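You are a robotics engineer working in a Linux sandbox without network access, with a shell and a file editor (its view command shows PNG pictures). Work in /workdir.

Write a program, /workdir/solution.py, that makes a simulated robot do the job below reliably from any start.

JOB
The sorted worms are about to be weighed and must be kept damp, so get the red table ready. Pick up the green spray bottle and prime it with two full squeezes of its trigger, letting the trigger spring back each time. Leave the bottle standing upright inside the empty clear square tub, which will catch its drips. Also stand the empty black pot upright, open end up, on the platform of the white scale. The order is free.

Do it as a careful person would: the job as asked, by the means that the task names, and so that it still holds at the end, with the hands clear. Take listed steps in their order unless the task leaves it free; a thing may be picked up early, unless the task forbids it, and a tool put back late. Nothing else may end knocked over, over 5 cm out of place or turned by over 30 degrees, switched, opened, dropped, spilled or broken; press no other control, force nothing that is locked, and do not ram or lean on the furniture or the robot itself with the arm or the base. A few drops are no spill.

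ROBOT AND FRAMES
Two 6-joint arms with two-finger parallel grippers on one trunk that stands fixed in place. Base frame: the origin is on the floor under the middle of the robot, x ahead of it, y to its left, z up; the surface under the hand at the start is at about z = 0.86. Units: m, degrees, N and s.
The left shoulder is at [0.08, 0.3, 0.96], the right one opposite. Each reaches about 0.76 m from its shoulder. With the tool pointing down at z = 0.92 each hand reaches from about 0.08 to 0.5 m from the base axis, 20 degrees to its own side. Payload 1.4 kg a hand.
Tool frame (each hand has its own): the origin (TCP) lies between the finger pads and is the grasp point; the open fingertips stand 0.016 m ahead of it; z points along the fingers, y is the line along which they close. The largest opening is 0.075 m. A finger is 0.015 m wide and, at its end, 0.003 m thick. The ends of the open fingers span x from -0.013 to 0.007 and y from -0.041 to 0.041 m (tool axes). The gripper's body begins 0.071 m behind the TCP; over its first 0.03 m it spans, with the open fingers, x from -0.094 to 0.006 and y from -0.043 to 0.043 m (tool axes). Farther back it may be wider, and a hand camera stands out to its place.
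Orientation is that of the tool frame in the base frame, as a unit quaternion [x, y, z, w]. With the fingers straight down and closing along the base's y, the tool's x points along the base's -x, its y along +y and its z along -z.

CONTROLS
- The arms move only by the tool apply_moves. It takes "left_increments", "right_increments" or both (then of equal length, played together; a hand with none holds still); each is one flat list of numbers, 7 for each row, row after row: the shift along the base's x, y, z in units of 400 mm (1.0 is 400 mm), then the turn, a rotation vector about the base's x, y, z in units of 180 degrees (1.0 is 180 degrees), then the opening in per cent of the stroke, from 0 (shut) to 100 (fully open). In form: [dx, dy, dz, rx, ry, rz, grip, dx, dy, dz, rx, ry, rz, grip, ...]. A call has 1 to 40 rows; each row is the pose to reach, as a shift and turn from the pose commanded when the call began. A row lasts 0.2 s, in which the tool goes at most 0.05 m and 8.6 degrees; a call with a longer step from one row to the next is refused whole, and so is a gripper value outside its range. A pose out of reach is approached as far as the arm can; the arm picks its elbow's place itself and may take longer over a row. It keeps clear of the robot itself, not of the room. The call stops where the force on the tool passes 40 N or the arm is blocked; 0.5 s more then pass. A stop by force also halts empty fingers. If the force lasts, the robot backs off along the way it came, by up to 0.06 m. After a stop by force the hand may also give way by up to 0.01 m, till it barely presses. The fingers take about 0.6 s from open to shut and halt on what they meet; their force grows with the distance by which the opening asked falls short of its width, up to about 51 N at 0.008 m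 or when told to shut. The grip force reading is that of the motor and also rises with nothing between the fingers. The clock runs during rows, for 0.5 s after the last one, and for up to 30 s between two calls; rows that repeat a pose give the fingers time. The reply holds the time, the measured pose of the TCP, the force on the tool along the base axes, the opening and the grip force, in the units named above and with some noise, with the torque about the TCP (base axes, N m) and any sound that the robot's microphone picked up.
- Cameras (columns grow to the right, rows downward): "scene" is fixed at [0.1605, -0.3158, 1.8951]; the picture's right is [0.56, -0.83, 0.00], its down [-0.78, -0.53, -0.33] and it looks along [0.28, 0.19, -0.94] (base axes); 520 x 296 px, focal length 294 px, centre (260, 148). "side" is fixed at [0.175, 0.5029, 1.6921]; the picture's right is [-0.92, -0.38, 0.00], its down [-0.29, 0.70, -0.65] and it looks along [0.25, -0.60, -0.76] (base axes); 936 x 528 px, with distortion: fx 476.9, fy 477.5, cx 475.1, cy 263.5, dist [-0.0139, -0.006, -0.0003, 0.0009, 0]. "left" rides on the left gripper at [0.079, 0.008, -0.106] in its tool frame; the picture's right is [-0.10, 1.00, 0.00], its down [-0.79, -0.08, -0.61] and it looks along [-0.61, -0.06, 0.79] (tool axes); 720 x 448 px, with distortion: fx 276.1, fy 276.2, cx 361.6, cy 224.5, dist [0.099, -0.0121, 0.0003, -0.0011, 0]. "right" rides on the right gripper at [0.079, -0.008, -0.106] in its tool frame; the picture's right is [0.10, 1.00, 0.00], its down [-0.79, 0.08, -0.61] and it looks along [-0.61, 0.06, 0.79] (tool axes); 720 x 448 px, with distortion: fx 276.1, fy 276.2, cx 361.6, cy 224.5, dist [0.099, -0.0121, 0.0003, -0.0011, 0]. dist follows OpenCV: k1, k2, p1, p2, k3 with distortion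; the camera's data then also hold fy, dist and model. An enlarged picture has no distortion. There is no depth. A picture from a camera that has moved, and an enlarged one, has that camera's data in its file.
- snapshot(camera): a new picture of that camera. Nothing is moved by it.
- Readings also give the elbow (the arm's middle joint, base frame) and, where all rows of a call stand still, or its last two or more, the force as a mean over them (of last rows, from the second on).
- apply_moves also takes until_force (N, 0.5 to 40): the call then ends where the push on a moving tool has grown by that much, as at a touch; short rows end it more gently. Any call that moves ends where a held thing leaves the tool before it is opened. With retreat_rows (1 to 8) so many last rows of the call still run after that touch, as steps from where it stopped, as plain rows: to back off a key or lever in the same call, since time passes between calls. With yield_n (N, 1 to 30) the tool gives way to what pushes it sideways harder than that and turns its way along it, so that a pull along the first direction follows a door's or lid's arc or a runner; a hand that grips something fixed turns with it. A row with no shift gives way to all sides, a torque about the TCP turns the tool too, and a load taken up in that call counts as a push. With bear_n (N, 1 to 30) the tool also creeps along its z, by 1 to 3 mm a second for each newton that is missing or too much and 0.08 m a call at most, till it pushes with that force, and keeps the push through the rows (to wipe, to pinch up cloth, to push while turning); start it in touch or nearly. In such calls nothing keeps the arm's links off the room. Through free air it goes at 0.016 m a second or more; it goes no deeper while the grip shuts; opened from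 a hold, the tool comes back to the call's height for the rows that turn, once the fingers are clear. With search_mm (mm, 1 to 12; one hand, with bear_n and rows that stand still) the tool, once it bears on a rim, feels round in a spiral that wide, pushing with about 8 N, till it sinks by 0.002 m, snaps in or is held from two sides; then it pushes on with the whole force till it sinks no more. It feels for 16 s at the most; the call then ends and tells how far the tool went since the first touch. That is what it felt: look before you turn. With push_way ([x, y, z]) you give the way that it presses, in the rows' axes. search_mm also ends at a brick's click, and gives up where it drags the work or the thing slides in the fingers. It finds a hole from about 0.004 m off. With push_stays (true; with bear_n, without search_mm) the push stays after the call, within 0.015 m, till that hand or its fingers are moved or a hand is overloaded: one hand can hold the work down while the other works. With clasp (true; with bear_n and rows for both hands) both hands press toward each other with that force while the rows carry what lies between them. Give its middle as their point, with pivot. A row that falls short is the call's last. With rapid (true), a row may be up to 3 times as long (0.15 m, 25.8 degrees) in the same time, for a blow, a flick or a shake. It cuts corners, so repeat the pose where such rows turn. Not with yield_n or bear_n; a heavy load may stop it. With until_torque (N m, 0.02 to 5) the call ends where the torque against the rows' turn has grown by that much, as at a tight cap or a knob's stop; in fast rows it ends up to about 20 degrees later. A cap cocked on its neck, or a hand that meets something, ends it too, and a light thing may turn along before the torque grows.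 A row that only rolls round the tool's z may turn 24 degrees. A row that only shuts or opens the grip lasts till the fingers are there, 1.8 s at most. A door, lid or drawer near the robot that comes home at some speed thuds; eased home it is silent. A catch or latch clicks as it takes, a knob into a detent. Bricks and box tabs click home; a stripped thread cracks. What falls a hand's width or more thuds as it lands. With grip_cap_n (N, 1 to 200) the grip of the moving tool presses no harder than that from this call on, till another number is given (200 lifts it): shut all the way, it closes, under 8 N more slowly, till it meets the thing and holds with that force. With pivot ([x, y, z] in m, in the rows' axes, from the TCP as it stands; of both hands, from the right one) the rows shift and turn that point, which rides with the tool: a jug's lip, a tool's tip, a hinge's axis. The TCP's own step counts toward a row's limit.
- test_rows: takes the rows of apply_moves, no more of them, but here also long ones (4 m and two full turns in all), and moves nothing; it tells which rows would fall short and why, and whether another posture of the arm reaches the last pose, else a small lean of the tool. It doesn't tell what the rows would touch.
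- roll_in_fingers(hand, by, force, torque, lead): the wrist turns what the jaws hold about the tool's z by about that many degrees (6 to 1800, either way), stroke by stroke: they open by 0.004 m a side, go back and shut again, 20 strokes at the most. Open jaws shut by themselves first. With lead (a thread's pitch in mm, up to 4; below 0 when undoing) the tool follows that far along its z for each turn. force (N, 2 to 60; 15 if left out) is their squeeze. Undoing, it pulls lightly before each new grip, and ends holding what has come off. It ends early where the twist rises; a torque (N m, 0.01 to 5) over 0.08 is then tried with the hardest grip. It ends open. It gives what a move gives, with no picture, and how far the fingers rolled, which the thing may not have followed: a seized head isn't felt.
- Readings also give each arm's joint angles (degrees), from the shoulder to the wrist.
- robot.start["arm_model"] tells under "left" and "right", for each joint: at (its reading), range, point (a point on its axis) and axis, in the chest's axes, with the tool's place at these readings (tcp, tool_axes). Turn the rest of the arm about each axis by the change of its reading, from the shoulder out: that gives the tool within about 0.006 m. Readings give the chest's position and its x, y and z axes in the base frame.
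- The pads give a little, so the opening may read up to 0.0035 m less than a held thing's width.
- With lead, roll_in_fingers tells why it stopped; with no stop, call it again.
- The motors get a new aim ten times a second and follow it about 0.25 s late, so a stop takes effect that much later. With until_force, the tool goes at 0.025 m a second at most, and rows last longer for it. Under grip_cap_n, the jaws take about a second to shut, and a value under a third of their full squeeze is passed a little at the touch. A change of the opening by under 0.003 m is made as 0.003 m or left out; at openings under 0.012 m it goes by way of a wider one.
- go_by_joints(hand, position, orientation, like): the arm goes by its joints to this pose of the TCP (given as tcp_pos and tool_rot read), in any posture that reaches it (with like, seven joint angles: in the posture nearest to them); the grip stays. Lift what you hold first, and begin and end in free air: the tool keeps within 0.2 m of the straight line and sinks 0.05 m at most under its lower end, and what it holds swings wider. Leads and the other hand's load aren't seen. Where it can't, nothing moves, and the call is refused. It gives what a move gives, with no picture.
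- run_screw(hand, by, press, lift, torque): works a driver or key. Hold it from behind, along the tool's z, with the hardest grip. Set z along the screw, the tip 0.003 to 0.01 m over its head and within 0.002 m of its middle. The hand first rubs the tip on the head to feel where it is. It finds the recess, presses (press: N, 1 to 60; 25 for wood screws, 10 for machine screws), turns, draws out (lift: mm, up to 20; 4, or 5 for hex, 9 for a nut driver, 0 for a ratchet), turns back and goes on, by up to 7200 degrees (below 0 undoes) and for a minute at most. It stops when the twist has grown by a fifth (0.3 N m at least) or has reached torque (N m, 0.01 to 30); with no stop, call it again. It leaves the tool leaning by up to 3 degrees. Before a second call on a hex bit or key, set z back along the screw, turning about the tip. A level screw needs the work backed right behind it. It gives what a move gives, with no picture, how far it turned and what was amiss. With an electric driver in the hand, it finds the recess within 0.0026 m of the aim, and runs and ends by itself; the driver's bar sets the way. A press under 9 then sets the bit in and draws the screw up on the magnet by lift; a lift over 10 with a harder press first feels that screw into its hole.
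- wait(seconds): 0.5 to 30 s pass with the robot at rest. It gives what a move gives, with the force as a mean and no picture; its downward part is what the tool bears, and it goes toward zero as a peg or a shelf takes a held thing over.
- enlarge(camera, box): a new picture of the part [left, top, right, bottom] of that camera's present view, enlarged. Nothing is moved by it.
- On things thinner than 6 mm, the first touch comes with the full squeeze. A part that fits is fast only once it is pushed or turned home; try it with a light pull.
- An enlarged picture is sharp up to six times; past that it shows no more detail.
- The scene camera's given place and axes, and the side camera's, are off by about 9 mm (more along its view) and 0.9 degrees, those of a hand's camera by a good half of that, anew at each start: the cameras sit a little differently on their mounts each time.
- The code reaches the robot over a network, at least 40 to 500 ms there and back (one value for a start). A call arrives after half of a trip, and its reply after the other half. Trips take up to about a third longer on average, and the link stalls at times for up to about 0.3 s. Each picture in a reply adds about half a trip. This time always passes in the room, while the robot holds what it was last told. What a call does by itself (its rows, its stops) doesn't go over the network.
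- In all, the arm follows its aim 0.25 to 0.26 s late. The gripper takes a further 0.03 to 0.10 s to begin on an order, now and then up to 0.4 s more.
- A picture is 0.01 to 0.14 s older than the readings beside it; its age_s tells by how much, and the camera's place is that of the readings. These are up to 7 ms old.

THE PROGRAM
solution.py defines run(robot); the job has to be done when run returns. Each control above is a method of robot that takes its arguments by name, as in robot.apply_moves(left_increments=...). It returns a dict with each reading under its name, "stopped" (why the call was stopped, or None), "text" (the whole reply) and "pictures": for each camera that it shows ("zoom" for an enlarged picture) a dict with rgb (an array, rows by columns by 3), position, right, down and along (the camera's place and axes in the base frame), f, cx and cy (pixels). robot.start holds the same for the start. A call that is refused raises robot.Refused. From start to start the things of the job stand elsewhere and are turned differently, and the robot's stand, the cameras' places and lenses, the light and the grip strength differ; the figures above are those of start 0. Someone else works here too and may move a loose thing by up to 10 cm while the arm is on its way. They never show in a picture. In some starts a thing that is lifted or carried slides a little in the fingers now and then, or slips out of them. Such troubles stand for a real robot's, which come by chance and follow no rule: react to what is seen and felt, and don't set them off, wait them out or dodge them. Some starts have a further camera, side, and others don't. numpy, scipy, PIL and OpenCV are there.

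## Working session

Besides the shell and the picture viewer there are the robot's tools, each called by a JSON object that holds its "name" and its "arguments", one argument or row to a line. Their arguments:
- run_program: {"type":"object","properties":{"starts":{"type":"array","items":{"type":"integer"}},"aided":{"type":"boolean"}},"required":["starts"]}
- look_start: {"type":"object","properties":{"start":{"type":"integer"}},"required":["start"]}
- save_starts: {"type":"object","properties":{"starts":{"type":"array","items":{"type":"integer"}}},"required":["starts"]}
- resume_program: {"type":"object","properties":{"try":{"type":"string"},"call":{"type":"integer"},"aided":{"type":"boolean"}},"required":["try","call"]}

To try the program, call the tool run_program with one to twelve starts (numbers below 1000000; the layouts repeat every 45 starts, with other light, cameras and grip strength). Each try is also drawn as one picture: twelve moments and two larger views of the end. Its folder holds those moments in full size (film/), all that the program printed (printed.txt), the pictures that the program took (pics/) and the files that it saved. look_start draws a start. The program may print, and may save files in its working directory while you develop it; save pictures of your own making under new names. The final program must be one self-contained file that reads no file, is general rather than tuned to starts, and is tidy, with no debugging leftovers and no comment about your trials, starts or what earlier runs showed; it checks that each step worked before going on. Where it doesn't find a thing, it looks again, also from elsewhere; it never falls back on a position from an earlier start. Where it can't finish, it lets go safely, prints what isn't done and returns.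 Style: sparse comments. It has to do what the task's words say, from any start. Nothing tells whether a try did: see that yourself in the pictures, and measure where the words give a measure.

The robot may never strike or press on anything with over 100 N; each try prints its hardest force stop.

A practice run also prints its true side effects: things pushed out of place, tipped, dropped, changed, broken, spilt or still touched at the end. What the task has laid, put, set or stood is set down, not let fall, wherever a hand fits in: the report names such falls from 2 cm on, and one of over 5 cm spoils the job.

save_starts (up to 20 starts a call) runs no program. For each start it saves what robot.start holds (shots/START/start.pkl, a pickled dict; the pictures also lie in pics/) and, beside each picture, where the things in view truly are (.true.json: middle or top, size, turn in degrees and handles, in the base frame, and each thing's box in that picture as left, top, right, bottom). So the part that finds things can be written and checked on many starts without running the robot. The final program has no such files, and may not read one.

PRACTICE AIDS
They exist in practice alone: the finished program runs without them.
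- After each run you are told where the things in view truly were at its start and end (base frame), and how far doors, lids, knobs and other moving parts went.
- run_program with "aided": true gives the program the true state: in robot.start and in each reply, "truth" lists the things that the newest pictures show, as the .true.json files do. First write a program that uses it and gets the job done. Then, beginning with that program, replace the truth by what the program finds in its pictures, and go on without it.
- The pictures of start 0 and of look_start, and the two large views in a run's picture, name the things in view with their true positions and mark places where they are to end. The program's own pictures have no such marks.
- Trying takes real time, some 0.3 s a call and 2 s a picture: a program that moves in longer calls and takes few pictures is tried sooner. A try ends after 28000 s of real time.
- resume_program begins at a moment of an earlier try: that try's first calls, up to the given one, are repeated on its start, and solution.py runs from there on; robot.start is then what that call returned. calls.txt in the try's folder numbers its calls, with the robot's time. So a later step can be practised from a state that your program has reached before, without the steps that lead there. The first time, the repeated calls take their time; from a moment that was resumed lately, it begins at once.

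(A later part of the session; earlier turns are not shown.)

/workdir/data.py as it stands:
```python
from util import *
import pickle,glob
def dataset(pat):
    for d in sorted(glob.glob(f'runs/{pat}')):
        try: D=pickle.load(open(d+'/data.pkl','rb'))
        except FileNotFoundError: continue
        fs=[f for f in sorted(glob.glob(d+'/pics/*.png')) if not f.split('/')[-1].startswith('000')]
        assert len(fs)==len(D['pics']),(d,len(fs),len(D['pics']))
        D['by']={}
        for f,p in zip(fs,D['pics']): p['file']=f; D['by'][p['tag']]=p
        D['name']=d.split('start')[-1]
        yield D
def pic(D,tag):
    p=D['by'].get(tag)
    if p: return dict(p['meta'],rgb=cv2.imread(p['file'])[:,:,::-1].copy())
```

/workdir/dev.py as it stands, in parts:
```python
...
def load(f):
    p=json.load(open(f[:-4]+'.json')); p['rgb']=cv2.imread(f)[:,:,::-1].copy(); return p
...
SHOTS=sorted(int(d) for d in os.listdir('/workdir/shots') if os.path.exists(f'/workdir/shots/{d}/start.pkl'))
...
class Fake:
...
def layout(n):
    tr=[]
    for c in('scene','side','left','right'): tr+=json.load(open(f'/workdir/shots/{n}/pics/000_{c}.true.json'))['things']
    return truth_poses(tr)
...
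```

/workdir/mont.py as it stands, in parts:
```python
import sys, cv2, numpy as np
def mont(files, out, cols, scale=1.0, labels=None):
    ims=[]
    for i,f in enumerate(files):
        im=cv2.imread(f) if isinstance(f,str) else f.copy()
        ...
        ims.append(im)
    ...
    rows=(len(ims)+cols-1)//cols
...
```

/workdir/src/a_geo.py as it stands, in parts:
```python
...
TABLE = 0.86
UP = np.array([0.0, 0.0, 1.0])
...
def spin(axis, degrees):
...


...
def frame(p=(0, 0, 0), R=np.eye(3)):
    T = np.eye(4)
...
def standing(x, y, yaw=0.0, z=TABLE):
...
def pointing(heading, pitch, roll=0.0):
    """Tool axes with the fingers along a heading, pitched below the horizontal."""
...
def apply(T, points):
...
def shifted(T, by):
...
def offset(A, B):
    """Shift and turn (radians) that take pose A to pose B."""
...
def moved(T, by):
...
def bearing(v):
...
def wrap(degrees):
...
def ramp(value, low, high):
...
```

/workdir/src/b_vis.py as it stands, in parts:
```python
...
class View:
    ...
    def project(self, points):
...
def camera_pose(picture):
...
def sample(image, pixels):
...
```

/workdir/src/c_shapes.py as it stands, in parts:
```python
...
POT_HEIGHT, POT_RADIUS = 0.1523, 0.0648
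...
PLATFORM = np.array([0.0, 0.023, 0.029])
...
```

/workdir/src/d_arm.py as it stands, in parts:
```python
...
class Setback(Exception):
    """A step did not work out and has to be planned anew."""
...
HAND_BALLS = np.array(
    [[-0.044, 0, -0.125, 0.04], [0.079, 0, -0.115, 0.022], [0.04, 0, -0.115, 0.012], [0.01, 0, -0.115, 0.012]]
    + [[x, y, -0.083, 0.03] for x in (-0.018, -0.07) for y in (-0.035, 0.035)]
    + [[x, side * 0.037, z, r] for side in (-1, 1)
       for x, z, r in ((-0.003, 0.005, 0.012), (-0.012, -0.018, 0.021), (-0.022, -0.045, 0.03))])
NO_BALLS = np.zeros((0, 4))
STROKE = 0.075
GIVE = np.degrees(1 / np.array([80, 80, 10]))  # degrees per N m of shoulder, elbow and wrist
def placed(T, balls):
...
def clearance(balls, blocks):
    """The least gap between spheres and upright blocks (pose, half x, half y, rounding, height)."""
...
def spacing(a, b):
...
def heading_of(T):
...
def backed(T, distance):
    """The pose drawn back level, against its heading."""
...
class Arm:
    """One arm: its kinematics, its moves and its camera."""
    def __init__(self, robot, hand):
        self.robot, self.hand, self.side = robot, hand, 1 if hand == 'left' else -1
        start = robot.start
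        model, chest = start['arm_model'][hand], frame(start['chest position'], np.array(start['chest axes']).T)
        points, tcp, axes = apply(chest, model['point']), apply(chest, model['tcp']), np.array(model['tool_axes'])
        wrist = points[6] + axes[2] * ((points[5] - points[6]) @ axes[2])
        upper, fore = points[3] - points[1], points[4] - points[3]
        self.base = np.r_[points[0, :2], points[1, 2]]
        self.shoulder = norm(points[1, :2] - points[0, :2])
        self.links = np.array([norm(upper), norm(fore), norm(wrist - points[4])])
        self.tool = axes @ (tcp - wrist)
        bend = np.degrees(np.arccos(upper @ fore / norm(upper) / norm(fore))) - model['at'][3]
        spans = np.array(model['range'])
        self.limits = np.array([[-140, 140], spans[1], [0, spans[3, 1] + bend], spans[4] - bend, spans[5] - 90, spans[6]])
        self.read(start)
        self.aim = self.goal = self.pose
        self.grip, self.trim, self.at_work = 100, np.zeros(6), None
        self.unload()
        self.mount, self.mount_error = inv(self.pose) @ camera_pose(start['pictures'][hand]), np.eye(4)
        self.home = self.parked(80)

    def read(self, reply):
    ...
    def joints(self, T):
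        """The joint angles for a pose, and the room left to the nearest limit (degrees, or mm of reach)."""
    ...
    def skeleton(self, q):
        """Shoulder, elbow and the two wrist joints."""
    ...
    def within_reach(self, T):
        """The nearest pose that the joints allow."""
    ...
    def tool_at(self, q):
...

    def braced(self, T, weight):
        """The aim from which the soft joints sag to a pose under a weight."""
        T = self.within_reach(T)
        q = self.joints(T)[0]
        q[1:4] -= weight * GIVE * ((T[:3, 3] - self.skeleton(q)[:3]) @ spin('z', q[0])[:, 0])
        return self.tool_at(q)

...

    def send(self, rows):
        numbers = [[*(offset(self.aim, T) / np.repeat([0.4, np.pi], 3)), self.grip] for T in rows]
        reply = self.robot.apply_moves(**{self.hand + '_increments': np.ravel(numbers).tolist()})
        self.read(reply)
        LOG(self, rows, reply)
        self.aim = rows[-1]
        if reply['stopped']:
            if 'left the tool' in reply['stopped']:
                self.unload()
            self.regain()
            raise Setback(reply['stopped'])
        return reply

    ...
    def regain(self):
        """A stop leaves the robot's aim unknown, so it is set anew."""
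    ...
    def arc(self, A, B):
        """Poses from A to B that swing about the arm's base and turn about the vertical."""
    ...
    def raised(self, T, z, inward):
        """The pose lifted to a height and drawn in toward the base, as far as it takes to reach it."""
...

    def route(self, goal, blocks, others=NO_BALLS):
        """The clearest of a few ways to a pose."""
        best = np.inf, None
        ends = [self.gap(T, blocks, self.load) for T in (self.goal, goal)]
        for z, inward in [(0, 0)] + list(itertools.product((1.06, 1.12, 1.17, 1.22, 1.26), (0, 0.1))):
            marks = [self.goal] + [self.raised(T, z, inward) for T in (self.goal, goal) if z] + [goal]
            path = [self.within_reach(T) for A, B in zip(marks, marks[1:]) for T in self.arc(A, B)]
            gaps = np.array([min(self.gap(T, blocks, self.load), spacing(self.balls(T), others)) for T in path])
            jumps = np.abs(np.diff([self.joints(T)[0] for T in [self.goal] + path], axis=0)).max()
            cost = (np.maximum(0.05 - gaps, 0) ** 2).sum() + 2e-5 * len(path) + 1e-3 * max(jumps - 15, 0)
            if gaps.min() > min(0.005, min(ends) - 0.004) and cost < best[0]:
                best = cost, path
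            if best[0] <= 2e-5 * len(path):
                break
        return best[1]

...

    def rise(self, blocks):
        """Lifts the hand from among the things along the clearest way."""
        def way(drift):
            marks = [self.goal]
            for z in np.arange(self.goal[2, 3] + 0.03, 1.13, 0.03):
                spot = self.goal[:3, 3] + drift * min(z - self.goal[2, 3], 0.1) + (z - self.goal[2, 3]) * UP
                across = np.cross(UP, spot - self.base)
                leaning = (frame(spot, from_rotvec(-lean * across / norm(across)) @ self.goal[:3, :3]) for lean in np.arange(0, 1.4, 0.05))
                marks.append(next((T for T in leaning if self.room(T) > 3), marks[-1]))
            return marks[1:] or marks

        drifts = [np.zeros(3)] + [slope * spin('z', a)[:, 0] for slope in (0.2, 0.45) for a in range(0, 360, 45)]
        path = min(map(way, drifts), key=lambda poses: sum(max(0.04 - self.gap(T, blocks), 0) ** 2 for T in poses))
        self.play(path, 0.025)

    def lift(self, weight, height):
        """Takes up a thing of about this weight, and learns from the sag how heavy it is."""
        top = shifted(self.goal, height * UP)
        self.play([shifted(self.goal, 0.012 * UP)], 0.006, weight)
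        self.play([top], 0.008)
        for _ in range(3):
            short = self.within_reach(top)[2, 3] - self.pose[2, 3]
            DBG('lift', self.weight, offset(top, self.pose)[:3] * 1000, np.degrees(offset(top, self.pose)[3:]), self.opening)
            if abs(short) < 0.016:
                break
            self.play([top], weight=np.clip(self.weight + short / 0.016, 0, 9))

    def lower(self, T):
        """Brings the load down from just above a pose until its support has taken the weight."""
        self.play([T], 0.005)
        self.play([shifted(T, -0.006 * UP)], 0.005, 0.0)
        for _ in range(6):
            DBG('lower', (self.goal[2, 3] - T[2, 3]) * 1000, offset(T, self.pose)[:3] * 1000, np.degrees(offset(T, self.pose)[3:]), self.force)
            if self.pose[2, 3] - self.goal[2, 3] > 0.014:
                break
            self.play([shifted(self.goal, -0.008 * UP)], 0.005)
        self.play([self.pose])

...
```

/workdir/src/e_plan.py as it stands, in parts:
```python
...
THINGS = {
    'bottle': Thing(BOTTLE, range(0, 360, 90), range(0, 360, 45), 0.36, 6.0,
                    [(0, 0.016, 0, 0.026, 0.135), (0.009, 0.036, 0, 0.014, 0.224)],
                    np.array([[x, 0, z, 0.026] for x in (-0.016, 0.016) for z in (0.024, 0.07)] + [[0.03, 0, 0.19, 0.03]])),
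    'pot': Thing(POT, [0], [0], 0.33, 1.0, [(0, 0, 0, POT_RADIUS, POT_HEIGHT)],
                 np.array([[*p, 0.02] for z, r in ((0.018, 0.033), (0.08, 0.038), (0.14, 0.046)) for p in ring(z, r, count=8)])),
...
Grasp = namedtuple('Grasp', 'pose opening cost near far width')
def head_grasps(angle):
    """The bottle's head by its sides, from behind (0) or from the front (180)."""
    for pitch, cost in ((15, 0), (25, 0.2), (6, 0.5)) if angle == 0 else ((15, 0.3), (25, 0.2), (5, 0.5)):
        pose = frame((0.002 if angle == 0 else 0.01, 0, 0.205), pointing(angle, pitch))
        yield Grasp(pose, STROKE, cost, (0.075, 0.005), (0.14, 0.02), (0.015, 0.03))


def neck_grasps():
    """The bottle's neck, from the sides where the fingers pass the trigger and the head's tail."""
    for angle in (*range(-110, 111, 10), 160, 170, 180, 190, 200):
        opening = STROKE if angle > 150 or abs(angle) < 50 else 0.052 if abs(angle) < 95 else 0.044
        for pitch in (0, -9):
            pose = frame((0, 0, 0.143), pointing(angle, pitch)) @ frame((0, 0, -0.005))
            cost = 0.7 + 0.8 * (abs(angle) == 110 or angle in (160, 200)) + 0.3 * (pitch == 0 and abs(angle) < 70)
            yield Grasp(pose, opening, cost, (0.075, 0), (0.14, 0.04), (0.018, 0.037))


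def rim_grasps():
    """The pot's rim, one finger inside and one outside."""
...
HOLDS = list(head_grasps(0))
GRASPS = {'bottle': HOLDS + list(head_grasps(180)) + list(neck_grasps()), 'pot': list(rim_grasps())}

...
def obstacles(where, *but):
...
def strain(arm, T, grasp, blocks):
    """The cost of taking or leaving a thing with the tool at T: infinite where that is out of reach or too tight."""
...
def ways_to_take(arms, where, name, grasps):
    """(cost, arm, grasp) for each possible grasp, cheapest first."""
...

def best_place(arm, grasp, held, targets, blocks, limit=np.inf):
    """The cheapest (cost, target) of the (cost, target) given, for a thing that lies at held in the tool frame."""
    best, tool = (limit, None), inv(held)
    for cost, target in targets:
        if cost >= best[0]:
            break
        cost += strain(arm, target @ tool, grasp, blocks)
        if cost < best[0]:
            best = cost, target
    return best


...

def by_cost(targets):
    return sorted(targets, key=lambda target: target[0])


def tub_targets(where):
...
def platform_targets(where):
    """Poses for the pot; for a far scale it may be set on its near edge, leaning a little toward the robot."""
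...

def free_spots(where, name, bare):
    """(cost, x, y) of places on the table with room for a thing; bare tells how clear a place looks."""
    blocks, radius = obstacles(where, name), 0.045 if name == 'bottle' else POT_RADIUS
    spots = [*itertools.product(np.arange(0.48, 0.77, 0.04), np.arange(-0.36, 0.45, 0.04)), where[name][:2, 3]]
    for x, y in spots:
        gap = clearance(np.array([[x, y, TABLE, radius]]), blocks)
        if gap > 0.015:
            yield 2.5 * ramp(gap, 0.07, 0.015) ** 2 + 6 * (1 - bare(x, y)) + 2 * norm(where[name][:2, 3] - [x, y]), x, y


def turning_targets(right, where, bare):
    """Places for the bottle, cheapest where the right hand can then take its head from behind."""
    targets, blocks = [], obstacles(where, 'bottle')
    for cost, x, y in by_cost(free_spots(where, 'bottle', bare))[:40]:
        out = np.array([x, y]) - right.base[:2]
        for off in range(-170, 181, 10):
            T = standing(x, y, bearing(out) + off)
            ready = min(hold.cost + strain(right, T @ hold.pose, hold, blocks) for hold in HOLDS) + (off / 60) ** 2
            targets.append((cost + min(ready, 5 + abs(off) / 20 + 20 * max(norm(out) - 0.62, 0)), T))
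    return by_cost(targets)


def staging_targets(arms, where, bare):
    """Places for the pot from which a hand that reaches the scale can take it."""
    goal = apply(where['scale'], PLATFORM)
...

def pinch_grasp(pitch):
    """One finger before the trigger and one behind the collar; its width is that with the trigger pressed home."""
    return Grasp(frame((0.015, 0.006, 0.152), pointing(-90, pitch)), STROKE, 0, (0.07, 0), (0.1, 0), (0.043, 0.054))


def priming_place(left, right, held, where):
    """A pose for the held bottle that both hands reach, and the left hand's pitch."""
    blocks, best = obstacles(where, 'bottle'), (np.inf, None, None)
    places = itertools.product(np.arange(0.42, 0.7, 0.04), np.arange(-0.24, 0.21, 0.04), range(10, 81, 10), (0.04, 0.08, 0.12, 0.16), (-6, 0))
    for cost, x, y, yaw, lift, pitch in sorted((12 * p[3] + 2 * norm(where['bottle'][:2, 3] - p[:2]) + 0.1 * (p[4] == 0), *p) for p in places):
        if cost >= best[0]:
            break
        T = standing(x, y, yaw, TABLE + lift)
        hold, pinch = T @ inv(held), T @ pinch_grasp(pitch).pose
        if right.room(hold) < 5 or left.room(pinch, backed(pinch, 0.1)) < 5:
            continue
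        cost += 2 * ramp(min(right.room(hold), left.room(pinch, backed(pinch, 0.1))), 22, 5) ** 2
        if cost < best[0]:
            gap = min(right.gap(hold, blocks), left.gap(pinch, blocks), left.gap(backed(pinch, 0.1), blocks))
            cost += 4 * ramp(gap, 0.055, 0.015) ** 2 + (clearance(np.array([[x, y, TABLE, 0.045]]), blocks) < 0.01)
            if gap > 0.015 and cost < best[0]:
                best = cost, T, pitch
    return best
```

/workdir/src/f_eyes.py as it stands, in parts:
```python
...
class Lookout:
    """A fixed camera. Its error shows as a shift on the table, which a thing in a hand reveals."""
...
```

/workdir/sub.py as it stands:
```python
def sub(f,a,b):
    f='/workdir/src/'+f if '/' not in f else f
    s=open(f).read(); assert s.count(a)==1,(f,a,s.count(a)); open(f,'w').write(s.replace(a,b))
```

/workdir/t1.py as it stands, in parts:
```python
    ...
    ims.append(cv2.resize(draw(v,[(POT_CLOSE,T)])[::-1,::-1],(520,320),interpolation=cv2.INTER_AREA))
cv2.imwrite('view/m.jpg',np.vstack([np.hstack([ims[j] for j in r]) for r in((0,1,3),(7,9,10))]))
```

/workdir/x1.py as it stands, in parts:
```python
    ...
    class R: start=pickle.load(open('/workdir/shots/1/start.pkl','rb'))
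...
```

```bash
cd /workdir && cp -r src src_025
python3 - <<'E'
from sub import sub
s=open('src/d_arm.py').read()
a=s.index("    def braced(self"); b=s.index("    def send(self")
s=s[:a]+'''    def sag(self, T):
        """The degrees by which shoulder, elbow and wrist give for each newton of load."""
        q = self.joints(T)[0]
        return GIVE * ((T[:3, 3] - self.skeleton(q)[:3]) @ spin('z', q[0])[:, 0])

    def braced(self, T, weight):
        """The aim from which the soft joints sag to a pose under a weight."""
        T = self.within_reach(T)
        return self.tool_at(self.joints(T)[0] - np.r_[0, weight * self.sag(T), 0, 0])

    def burden(self, T, weight):
        """The cost of resting at a pose with a weight; an arm whose wrist sags too far counts as blocked."""
        sag = weight * self.sag(T)[2]
        return np.inf if sag > 7 else ramp(sag, 5.5, 7) ** 2

    def parked(self, swing):
        return frame(self.base + spin('z', swing * self.side) @ [0.32, 0, 0.18], pointing(swing * self.side, 30))

    def balls(self, T):
        q = self.joints(T)[0]
        bones = self.skeleton(q)
        links = [bones[i] + (bones[i + 1] - bones[i]) * t
                 for i, shares in enumerate(((0.2, 0.45, 0.7), (0, 0.25, 0.5, 0.75), (0, 1))) for t in shares]
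        motor = bones[3] + 0.06 * spin('z', q[0]) @ spin('y', q[1:4].sum() - 90) @ UP
        return np.vstack([np.column_stack([links + [motor], np.full(10, 0.045)]), placed(T, HAND_BALLS)])

    def gap(self, T, blocks, others=NO_BALLS):
        """The least gap from the arm to the blocks, the table, the lamps overhead and other spheres."""
        balls = self.balls(T)
        overhead = np.hypot(np.maximum(0.55 - balls[:, 0], 0), np.maximum(1.36 - balls[:, 2], 0)) - balls[:, 3]
        return min((balls[:, 2] - balls[:, 3]).min() - TABLE, overhead.min(), clearance(balls, blocks), spacing(balls, others))

    def sees(self, T, points):
        """The share of the points that the hand's camera has in view."""
        local = apply(inv(T @ self.mount), points)
        return (np.abs(local[:, :2]) < self.field * local[:, 2:]).all(1).mean()

    def play(self, poses, step=0.012, weight=None):
        """Eases through poses by about step a row; another weight is taken up or handed over on the first leg."""
        marks = [self.goal] + poses
        weights = [self.weight] + [self.weight if weight is None else weight] * len(poses)
        changes = [offset(A, B) for A, B in zip(marks, marks[1:])]
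        lengths = np.cumsum([0] + [max(norm(change[:3]), 0.28 * norm(change[3:]), 1.5 * step * abs(gain)) + 1e-6
                                   for change, gain in zip(changes, np.diff(weights))])
        count = min(int(lengths[-1] / step) + 1, 36 if len(self.load) else 120)
        speeds = np.convolve(np.ones(count), np.ones(min(count + 1, 5 if len(self.load) else 3)))
        rows = [self.aim]
        for length in np.cumsum(speeds) / speeds.sum() * lengths[-1]:
            at = np.interp(length, lengths, range(len(marks)))
            i = min(int(at), len(changes) - 1)
            T = moved(moved(marks[i], changes[i] * (at - i)), self.trim)
            start, change = rows[-1], offset(rows[-1], self.braced(T, np.interp(length, lengths, weights)))
            parts = int(max(norm(change[:3]) / 0.045, np.degrees(norm(change[3:])) / 8)) + 1
            rows += [moved(start, change * (k + 1) / parts) for k in range(parts)]
        self.goal, self.weight = poses[-1], weights[-1]
        for first in range(1, len(rows), 40):
            self.send(rows[first:first + 40])

'''+s[b:]
a=s.index("    def route(self"); b=s.index("    def rise(self")
s=s[:a]+'''    def waypoints(self, start, goal, loaded, level):
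        """The straight way to a pose, then ways round the side (with a load) and over the top."""
        yield [start, goal]
        if loaded:
            straight = self.arc(start, goal)
            across = np.cross(UP, goal[:3, 3] - start[:3, 3] + 1e-6)
            for by, share in itertools.product((0.03, -0.03, 0.06, -0.06, 0.1, -0.1), (0.25, 0.5, 0.75)):
                yield [start, shifted(straight[int(share * len(straight))], by * across / norm(across)), goal]
            for rise, share in itertools.product(() if level else (0, 0.03, 0.06, 0.1), (0, 0.3, 0.6)):
                foot, z = straight[int(share * len(straight))] if share else start, max(start[2, 3], goal[2, 3]) + rise
                foot = shifted(foot, (start[2, 3] - foot[2, 3]) * UP)
                yield [start, foot, self.raised(foot, z, 0), self.raised(goal, z, 0), goal]
        for z, inward in itertools.product(() if level else (1.06, 1.12, 1.17, 1.22, 1.26), (0, 0.1)):
            yield [start, self.raised(start, z, inward), self.raised(goal, z, inward), goal]

    def route(self, start, goal, blocks, load=NO_BALLS, others=NO_BALLS, level=False):
        """The clearest way between two poses that keeps a load low, or None."""
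        def gap(T):
            return min(self.gap(T, blocks, others), clearance(placed(T, load), blocks) if len(load) else 1)

        best, least = (np.inf, None), min(0.008, gap(start) - 0.004, gap(goal) - 0.004)
        for marks in self.waypoints(start, goal, len(load), level):
            wanted = [T for A, B in zip(marks, marks[1:]) for T in self.arc(A, B)]
            path = [self.within_reach(T) for T in wanted]
            if level and any(norm(offset(A, B)) > 0.03 for A, B in zip(wanted, path)):
                continue
            gaps = np.array([gap(T) for T in path])
            jumps = np.abs(np.diff([self.joints(T)[0] for T in [start] + path], axis=0)).max()
            tight = (np.maximum((0.035 if len(load) else 0.05) - gaps, 0) ** 2).sum() + 1e-3 * max(jumps - 15, 0)
            cost = tight + 2e-5 * len(path) + (len(load) > 0) * 1.5e-3 * sum(max(T[2, 3] - start[2, 3], 0) for T in path)
            if gaps.min() > least and cost < best[0]:
                best = cost, path
                if tight == 0 and (level or not len(load)):
                    break
        return best[1]

    def travel(self, goal, blocks, others=NO_BALLS, weight=None, level=False):
        """Goes to a pose by a clear way, first taking up a weight if one is given."""
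        start = self.goal if level or weight in (None, self.weight) else shifted(self.goal, 0.012 * UP)
        path = self.route(start, goal, blocks, self.load, others, level)
        if path is None:
            raise Setback(f'the {self.hand} arm has no clear way')
        self.trim = np.zeros(6)
        self.play([start] + path + [goal], 0.014 if level else 0.02 if len(self.load) else 0.035, weight)

'''+s[b:]
a=s.index("    def lift(self"); b=s.index("    def lower(self")
s=s[:a]+s[b:]
s=s.replace('''        self.mount, self.mount_error = inv(self.pose) @ camera_pose(start['pictures'][hand]), np.eye(4)
''','''        picture = start['pictures'][hand]
        self.mount, self.mount_error = inv(self.pose) @ camera_pose(picture), np.eye(4)
        self.field = 0.85 * np.array([picture['cx'], picture['cy']]) / picture['f']
''')
s=s.replace('''        reply = self.robot.apply_moves(**{self.hand + '_increments': np.ravel(numbers).tolist()})
''','''        try:
            reply = self.robot.apply_moves(**{self.hand + '_increments': np.ravel(numbers).tolist()})
        except self.robot.Refused as refusal:
            self.regain()
            raise Setback(f'a move was refused: {refusal}') from None
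''')
open('src/d_arm.py','w').write(s)

s=open('src/e_plan.py').read()
s=s.replace("(0.075, 0.005), (0.14, 0.02), (0.015, 0.03))\n",'''(0.075, 0.005), (0.17, 0.02), (0.015, 0.03))


def tail_grasps():
    """The back end of the head, for a bottle at the limit of reach."""
    for pitch in (5, -5):
        yield Grasp(frame((-0.02, 0, 0.205), pointing(0, pitch)), STROKE, 2.0, (0.06, 0.005), (0.15, 0.02), (0.015, 0.03))
''')
s=s.replace("(0.075, 0), (0.14, 0.04)","(0.075, 0), (0.17, 0.04)")
s=s.replace("GRASPS = {'bottle': HOLDS + list(head_grasps(180)) + list(neck_grasps()), 'pot': list(rim_grasps())}",
"GRASPS = {'bottle': [*HOLDS, *head_grasps(180), *tail_grasps(), *neck_grasps()], 'pot': list(rim_grasps())}")
a=s.index("def best_place("); b=s.index("def by_cost(")
s=s[:a]+'''def best_place(arm, name, grasp, held, where, targets, sliding, limit=np.inf):
    """The cheapest of the (cost, target) given, for a thing that lies at held in the tool frame and is slid or carried."""
    options, tool, blocks, thing = [], inv(held), obstacles(where, name), THINGS[name]
    for cost, target in targets:
        if cost >= limit or len(options) >= 12 and cost > sorted(cost for cost, _ in options)[11]:
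            break
        cost += strain(arm, target @ tool, grasp, blocks)
        if cost < limit:
            options.append((cost + (0 if sliding else arm.burden(target @ tool, thing.weight)), target))
    for cost, target in by_cost(options)[:12]:
        if cost < limit and (not sliding or arm.route(where[name] @ tool, target @ tool, blocks, placed(held, thing.balls), level=True)):
            return cost, target
    return limit, None


def best_transfer(arms, where, name, targets, sliding):
    """The cheapest (cost, arm, grasp) that brings a thing to one of the targets."""
    best = np.inf, None, None
    for cost, arm, grasp in ways_to_take(arms, where, name, GRASPS[name]):
        more, target = best_place(arm, name, grasp, inv(grasp.pose), where, targets, sliding, best[0] - cost)
        if target is not None:
            best = cost + more, arm, grasp
    return best


'''+s[b:]
a=s.index("def free_spots("); b=s.index("def pinch_grasp(")
s=s[:a]+'''def free_spots(where, name, bare):
    """(cost, x, y) of places on the table with room for a thing, cheaper where it can slide straight there."""
    blocks, radius = obstacles(where, name), 0.042 if name == 'bottle' else POT_RADIUS
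    here = where[name][:2, 3]
    for spot in [*itertools.product(np.arange(0.45, 0.79, 0.03), np.arange(-0.36, 0.45, 0.03)), here]:
        gap = clearance(np.array([[*spot, TABLE, radius]]), blocks)
        if gap > 0.012:
            way = clearance(np.array([[*point, TABLE, radius] for point in np.linspace(here, spot, 10)[1:]]), blocks)
            yield 2 * ramp(gap, 0.06, 0.012) ** 2 + 3 * ramp(way, 0.02, -0.03) + 6 * (1 - bare(*spot)) + 2 * norm(here - spot), *spot


def turning_targets(right, where, bare):
    """Places for the bottle, cheapest where the right hand can then take its head from behind."""
    targets, blocks = [], obstacles(where, 'bottle')
    for cost, x, y in by_cost(free_spots(where, 'bottle', bare))[:50]:
        out = np.array([x, y]) - right.base[:2]
        for off in range(-170, 181, 10):
            T = standing(x, y, bearing(out) + off)
            ready = min(hold.cost + strain(right, T @ hold.pose, hold, blocks) for hold in HOLDS) + (off / 60) ** 2
            targets.append((cost + min(ready, 5 + abs(off) / 20 + 20 * max(norm(out) - 0.62, 0)), T))
    return by_cost(targets)


'''+s[b:]
a=s.index("def priming_place(")
s=s[:a]+'''def priming_place(left, right, held, where, bare):
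    """(cost, pose, pitch): a place for the bottle low over a flat spot that both hands reach, and the left hand's pitch."""
    blocks, best, tool = obstacles(where, 'bottle'), (np.inf, None, None), inv(held)
    spots = [(cost, (x, y, TABLE)) for cost, x, y in free_spots(where, 'bottle', bare)]
    spots += [(4.5, apply(where['scale'], PLATFORM + [x, 0, 0])) for x in (0, -0.04, 0.04)]
    places = itertools.product(spots, (0.035, 0.06, 0.09, 0.12), range(-20, 101, 10), (-6, 0))
    for cost, spot, lift, yaw, pitch in by_cost((cost + 20 * lift + 0.1 * (pitch == 0), spot, lift, yaw, pitch)
                                                for (cost, spot), lift, yaw, pitch in places if norm(spot - left.base) < 0.78):
        if cost >= best[0]:
            break
        T = standing(*spot[:2], yaw, spot[2] + lift)
        hold, pinch = T @ tool, T @ pinch_grasp(pitch).pose
        cost += right.burden(hold, THINGS['bottle'].weight)
        room = cost < best[0] and min(right.room(hold), left.room(pinch, backed(pinch, 0.1)))
        cost += 2 * ramp(room, 22, 5) ** 2
        if room > 5 and cost < best[0]:
            gap = min(right.gap(hold, blocks), left.gap(pinch, blocks), left.gap(backed(pinch, 0.1), blocks))
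            cost += 4 * ramp(gap, 0.05, 0.015) ** 2
            if gap > 0.015 and cost < best[0]:
                best = cost, T, pitch
    return best
'''
open('src/e_plan.py','w').write(s)
E
cat > p1.py <<'E'
from dev import *
def desc(arm,g,T):
    P=T@g.pose; return f"{arm.hand[0]} z{g.pose[2,3]:.2f} a{wrap(heading_of(g.pose)):.0f} p{-np.degrees(np.arcsin(g.pose[2,2])):.0f} h{wrap(heading_of(P)-bearing(P[:3,3]-arm.base)):.0f}"
LIST=[int(a) for a in sys.argv[2:]] or [n for n in SHOTS if n<45 or n==50][int(sys.argv[1])::2]
for n in LIST:
    t0=time.time(); r=Fake(n); L,R=Arm(r,'left'),Arm(r,'right'); W=layout(n); d=W['bottle'][:3,3]-R.base
    looks=[Lookout(r,c) for c in('scene','side')]; b0=W['bottle'][:2,3].copy()
    bare=lambda x,y:1 if norm(b0-[x,y])<.07 else max(l.bare(x,y) for l in looks)
    bare=lambda x,y:1-.5*(y<-.33 and x>.6)
    s=f"{n:2} d{norm(d[:2]):.2f} al{wrap(bearing(W['bottle'][:,0])-bearing(d)):4.0f}"
    for k in range(5):
        w=ways_to_take([R],W,'bottle',HOLDS)
        if w and w[0][0]<2.5: break
        tg=turning_targets(R,W,bare); c,arm,g=best_transfer([L,R],W,'bottle',tg,True)
        if arm is None: s+=' NONE'; break
        s+=f' [{c:.1f} '+desc(arm,g,W['bottle']); W['bottle']=best_place(arm,'bottle',g,inv(g.pose),W,tg,True)[1]; s+=f" >{W['bottle'][0,3]:.2f},{W['bottle'][1,3]:.2f}]"
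    s+=f' {time.time()-t0:.0f}s'; t0=time.time()
    if w:
        g=w[0][2]; load=placed(inv(g.pose),THINGS['bottle'].balls); c,T,p=priming_place(L,R,inv(g.pose),W,bare)
        if T is None: s+=' NOPRIME'
        else:
            sl=R.route(W['bottle']@g.pose,standing(*T[:2,3],bearing(T[:,0]))@g.pose,obstacles(W,'bottle'),load,level=True)
            s+=f' hold {w[0][0]:.1f} prime {c:.1f} {T[0,3]:.2f},{T[1,3]:.2f},{T[2,3]-TABLE:.2f} y{bearing(T[:,0]):.0f} {"slid" if sl else "CARRY"} {time.time()-t0:.0f}s'
            c,W['bottle']=best_place(R,'bottle',g,inv(g.pose),W,tub_targets(W),False); s+=f' tub {c:.1f}'
    tg=platform_targets(W); c,arm,g=best_transfer([L,R],W,'pot',tg,False)
    s+=f' | pot {c:.1f}'
    print(s,flush=True)
E
export OMP_NUM_THREADS=1 OPENBLAS_NUM_THREADS=1; (timeout 550 python3 p1.py 0 > p0.txt 2>&1 & timeout 550 python3 p1.py 1 > p1.txt 2>&1; wait); sort -n p0.txt p1.txt
```

```text
 0 d0.68 al  74 [1.0 r z0.14 a-70 p-0 h4 >0.72,-0.27] 1s hold 0.0 prime 1.0 0.57,-0.24,0.04 y60 slid 0s tub 0.0 | pot 0.0
 1 d0.77 al  71 [3.0 r z0.14 a-70 p-9 h1 >0.72,-0.18] 2s hold 0.0 prime 0.9 0.63,-0.18,0.04 y60 slid 0s tub 0.0 | pot 0.4
 2 d0.78 al 103 [15.5 r z0.14 a-100 p-9 h3 >0.72,-0.21] [2.6 r z0.20 a0 p5 h51 >0.72,-0.21] 2s hold 0.0 prime 1.9 0.66,-0.12,0.04 y50 slid 0s tub 0.0 | pot 0.0
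 3 d0.72 al 172 [12.0 r z0.14 a-170 p-0 h2 >0.66,-0.18] [4.3 r z0.14 a-60 p-0 h60 >0.66,-0.18] 3s hold 0.0 prime 0.8 0.60,-0.15,0.04 y70 slid 0s tub 0.0 | pot 0.1
 4 d0.59 al -90 [1.3 r z0.14 a70 p-0 h-20 >0.48,-0.06] 2s hold 0.0 prime 0.7 0.48,-0.06,0.04 y70 slid 0s tub 0.0 | pot 0.4
 6 d0.64 al 121 [2.8 l z0.20 a-180 p5 h-7 >0.54,-0.06] 1s hold 0.0 prime 0.7 0.54,-0.06,0.04 y70 slid 0s tub 0.0 | pot 2.0
 7 d0.55 al -77 [0.1 l z0.20 a0 p15 h-17 >0.56,-0.07] 1s hold 0.0 prime 0.7 0.56,-0.07,0.04 y70 slid 0s tub 0.0 | pot 0.0
 8 d0.77 al -43 [5.0 r z0.14 a40 p-9 h-3 >0.75,-0.09] 1s hold 0.5 prime 2.0 0.66,-0.15,0.04 y60 slid 0s tub 0.0 | pot 0.1
 9 d0.77 al -25 [0.2 l z0.20 a0 p15 h24 >0.63,0.09] 1s hold 0.0 prime 0.9 0.54,0.06,0.04 y80 slid 0s tub 0.0 | pot 0.0
10 d0.63 al  57 0s hold 0.7 prime 0.8 0.64,-0.06,0.04 y70 slid 0s tub 0.0 | pot 0.0
11 d0.55 al-117 [0.6 l z0.20 a0 p6 h-56 >0.56,-0.08] 1s hold 0.0 prime 0.7 0.56,-0.08,0.04 y70 slid 0s tub 0.0 | pot 0.0
12 d0.67 al -13 0s hold 0.0 prime 0.9 0.63,-0.18,0.04 y60 slid 0s tub 0.0 | pot 0.4
13 d0.65 al-177 [11.9 r z0.20 a-180 p15 h3 >0.66,-0.15] [1.6 r z0.14 a90 p-0 h-40 >0.69,-0.30] 2s hold 0.0 prime 1.2 0.63,-0.12,0.04 y60 slid 0s tub 0.0 | pot 0.0
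14 d0.60 al -30 0s hold 0.0 prime 0.8 0.60,-0.12,0.04 y70 slid 0s tub 0.0 | pot 0.1
15 d0.65 al 102 [18.4 r z0.14 a-160 p-0 h-58 >0.72,-0.33] [6.1 r z0.14 a90 p-0 h-60 >0.72,-0.33] 2s hold 0.6 prime 5.2 0.57,0.02,0.06 y80 slid 1s tub 0.0 | pot 0.0
16 d0.69 al-102 [2.1 r z0.14 a100 p-0 h-2 >0.69,-0.15] 1s hold 0.5 prime 1.1 0.57,-0.24,0.04 y50 slid 0s tub 0.0 | pot 0.0
17 d0.68 al 122 [3.4 r z0.14 a-70 p-0 h52 >0.74,-0.26] 1s hold 0.1 prime 1.7 0.63,-0.18,0.04 y60 slid 1s tub 0.0 | pot 0.0
18 d0.74 al  80 [1.0 r z0.14 a-70 p-0 h10 >0.69,-0.06] 1s hold 0.0 prime 0.8 0.63,-0.09,0.04 y60 slid 0s tub 0.0 | pot 0.1
20 d0.63 al  58 0s hold 1.1 prime 0.7 0.66,-0.13,0.04 y60 slid 0s tub 0.0 | pot 0.1
21 d0.64 al -22 0s hold 0.0 prime 1.5 0.60,-0.21,0.04 y50 slid 0s tub 0.0 | pot 0.4
22 d0.67 al -24 0s hold 0.0 prime 1.3 0.51,0.03,0.04 y90 slid 0s tub 0.0 | pot 0.0
23 d0.69 al-174 [12.0 r z0.20 a-180 p15 h6 >0.63,-0.09] [1.7 l z0.14 a40 p-0 h-36 >0.63,-0.09] 3s hold 0.0 prime 0.7 0.63,-0.09,0.04 y60 slid 0s tub 0.0 | pot 0.4
24 d0.68 al  82 [1.5 r z0.14 a-90 p-0 h-8 >0.60,-0.15] 1s hold 0.0 prime 0.8 0.60,-0.15,0.04 y60 slid 0s tub 0.0 | pot 0.1
25 d0.63 al   5 0s hold 0.0 prime 2.7 0.66,-0.15,0.06 y50 slid 0s tub 0.0 | pot 0.2
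26 d0.68 al-126 [3.0 r z0.14 a90 p-0 h-36 >0.69,-0.18] 1s hold 0.0 prime 1.8 0.66,-0.12,0.04 y50 slid 0s tub 0.0 | pot 0.1
27 d0.68 al -73 [0.9 r z0.14 a70 p-0 h-3 >0.71,-0.10] 1s hold 0.0 prime 1.0 0.63,-0.09,0.04 y60 slid 0s tub 0.0 | pot 0.0
28 d0.69 al  39 0s hold 1.5 prime 0.9 0.63,-0.18,0.04 y60 slid 0s tub 0.0 | pot 0.4
29 d0.68 al  87 [4.1 l z0.14 a-110 p-0 h28 >0.69,-0.03] 1s hold 0.1 prime 1.1 0.63,-0.09,0.04 y60 slid 0s tub 0.0 | pot 0.0
30 d0.67 al 159 [7.7 r z0.14 a-100 p-0 h60 >0.69,-0.27] 1s hold 0.6 prime 1.0 0.66,-0.15,0.04 y60 slid 0s tub 0.0 | pot 0.0
31 d0.69 al -41 [2.4 r z0.20 a0 p-5 h-43 >0.69,-0.09] 1s hold 0.0 prime 2.3 0.66,-0.09,0.04 y50 slid 1s tub 0.0 | pot 0.0
32 d0.61 al  -1 0s hold 0.0 prime 0.8 0.60,-0.21,0.04 y50 slid 0s tub 0.0 | pot 2.5
33 d0.68 al  76 [1.9 r z0.14 a-90 p-0 h-14 >0.51,-0.09] 2s hold 0.0 prime 0.7 0.51,-0.09,0.04 y70 slid 0s tub 0.0 | pot 0.4
34 d0.77 al  13 [5.2 r z0.20 a0 p-5 h13 >0.63,-0.09] 1s hold 0.0 prime 0.7 0.63,-0.09,0.04 y60 slid 0s tub 0.0 | pot 1.7
36 d0.68 al 133 [2.9 r z0.14 a-90 p-0 h44 >0.57,-0.36] 2s hold 0.0 prime 2.2 0.48,-0.33,0.04 y40 slid 0s tub 0.0 | pot 0.1
37 d0.69 al-170 [12.3 r z0.20 a-180 p15 h10 >0.66,-0.33] [11.7 r z0.14 a170 p-0 h40 >0.66,-0.33] [7.9 r z0.14 a110 p-9 h-10 >0.69,-0.15] 4s hold 0.6 prime 1.9 0.69,-0.09,0.04 y50 slid 0s tub 0.0 | pot 2.0
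38 d0.61 al-168 [4.3 r z0.14 a110 p-0 h-58 >0.60,-0.30] 2s hold 0.0 prime 0.9 0.63,-0.18,0.04 y60 slid 0s tub 0.0 | pot 0.1
40 d0.77 al-107 [12.7 r z0.14 a100 p-9 h-7 >0.75,-0.33] [2.6 r z0.14 a80 p-0 h30 >0.75,-0.33] 2s hold 0.6 prime 1.9 0.66,-0.06,0.04 y60 slid 0s tub 0.0 | pot 0.1
41 d0.65 al -81 [1.7 r z0.14 a60 p-0 h-21 >0.72,-0.33] 1s hold 0.0 prime 1.3 0.63,-0.09,0.04 y60 slid 0s tub 0.0 | pot 0.0
42 d0.64 al  96 [1.2 r z0.14 a-90 p-0 h6 >0.67,-0.12] 1s hold 0.0 prime 0.8 0.63,-0.12,0.04 y60 slid 0s tub 0.0 | pot 1.0
43 d0.67 al  73 [2.8 r z0.14 a-30 p-0 h43 >0.72,-0.15] 6s hold 0.0 prime 1.1 0.57,0.00,0.04 y70 slid 0s tub 0.0 | pot 2.0
44 d0.65 al -91 [1.1 r z0.14 a70 p-0 h-22 >0.72,-0.21] 2s hold 0.0 prime 1.0 0.63,-0.12,0.04 y60 slid 0s tub 0.0 | pot 1.8
50 d0.59 al-122 [0.9 r z0.14 a70 p-0 h-52 >0.63,-0.13] 2s hold 0.0 prime 0.8 0.63,-0.13,0.04 y60 slid 0s tub 0.0 | pot 0.1
```

```bash
cd /workdir && cat > b1.py <<'E'
from dev import *
ims=[]
for n in map(int,sys.argv[1:]):
    r=Fake(n)
    for c in('scene','side'):
        l=Lookout(r,c); v=l.view
        X,Y=np.meshgrid(np.arange(1.0,.3,-.0025),np.arange(.45,-.65,-.0025),indexing='ij')
        P=np.dstack([X,Y,X*0+TABLE]); im=sample(v.rgb,v.project(P))[:,:,::-1].clip(0,255).astype(np.uint8).copy()
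        for x,y in itertools.product(np.arange(0.45, 0.79, 0.03), np.arange(-0.45, 0.45, 0.03)):
            b=l.bare(x,y); cv2.circle(im,(int((.45-y)/.0025),int((1-x)/.0025)),int(1+4*(1-b)),(255,255,0) if b>.9 else (255,0,0),-1)
        cv2.putText(im,f'{n} {c}',(4,18),0,.6,(0,255,255),2); ims.append(im)
cv2.imwrite('view/m.jpg',np.vstack([np.hstack(ims[i:i+4]) for i in range(0,len(ims),4)]))
E
python3 b1.py 8 15 37 40 41 13 36 30
```

```text
(no output)
```

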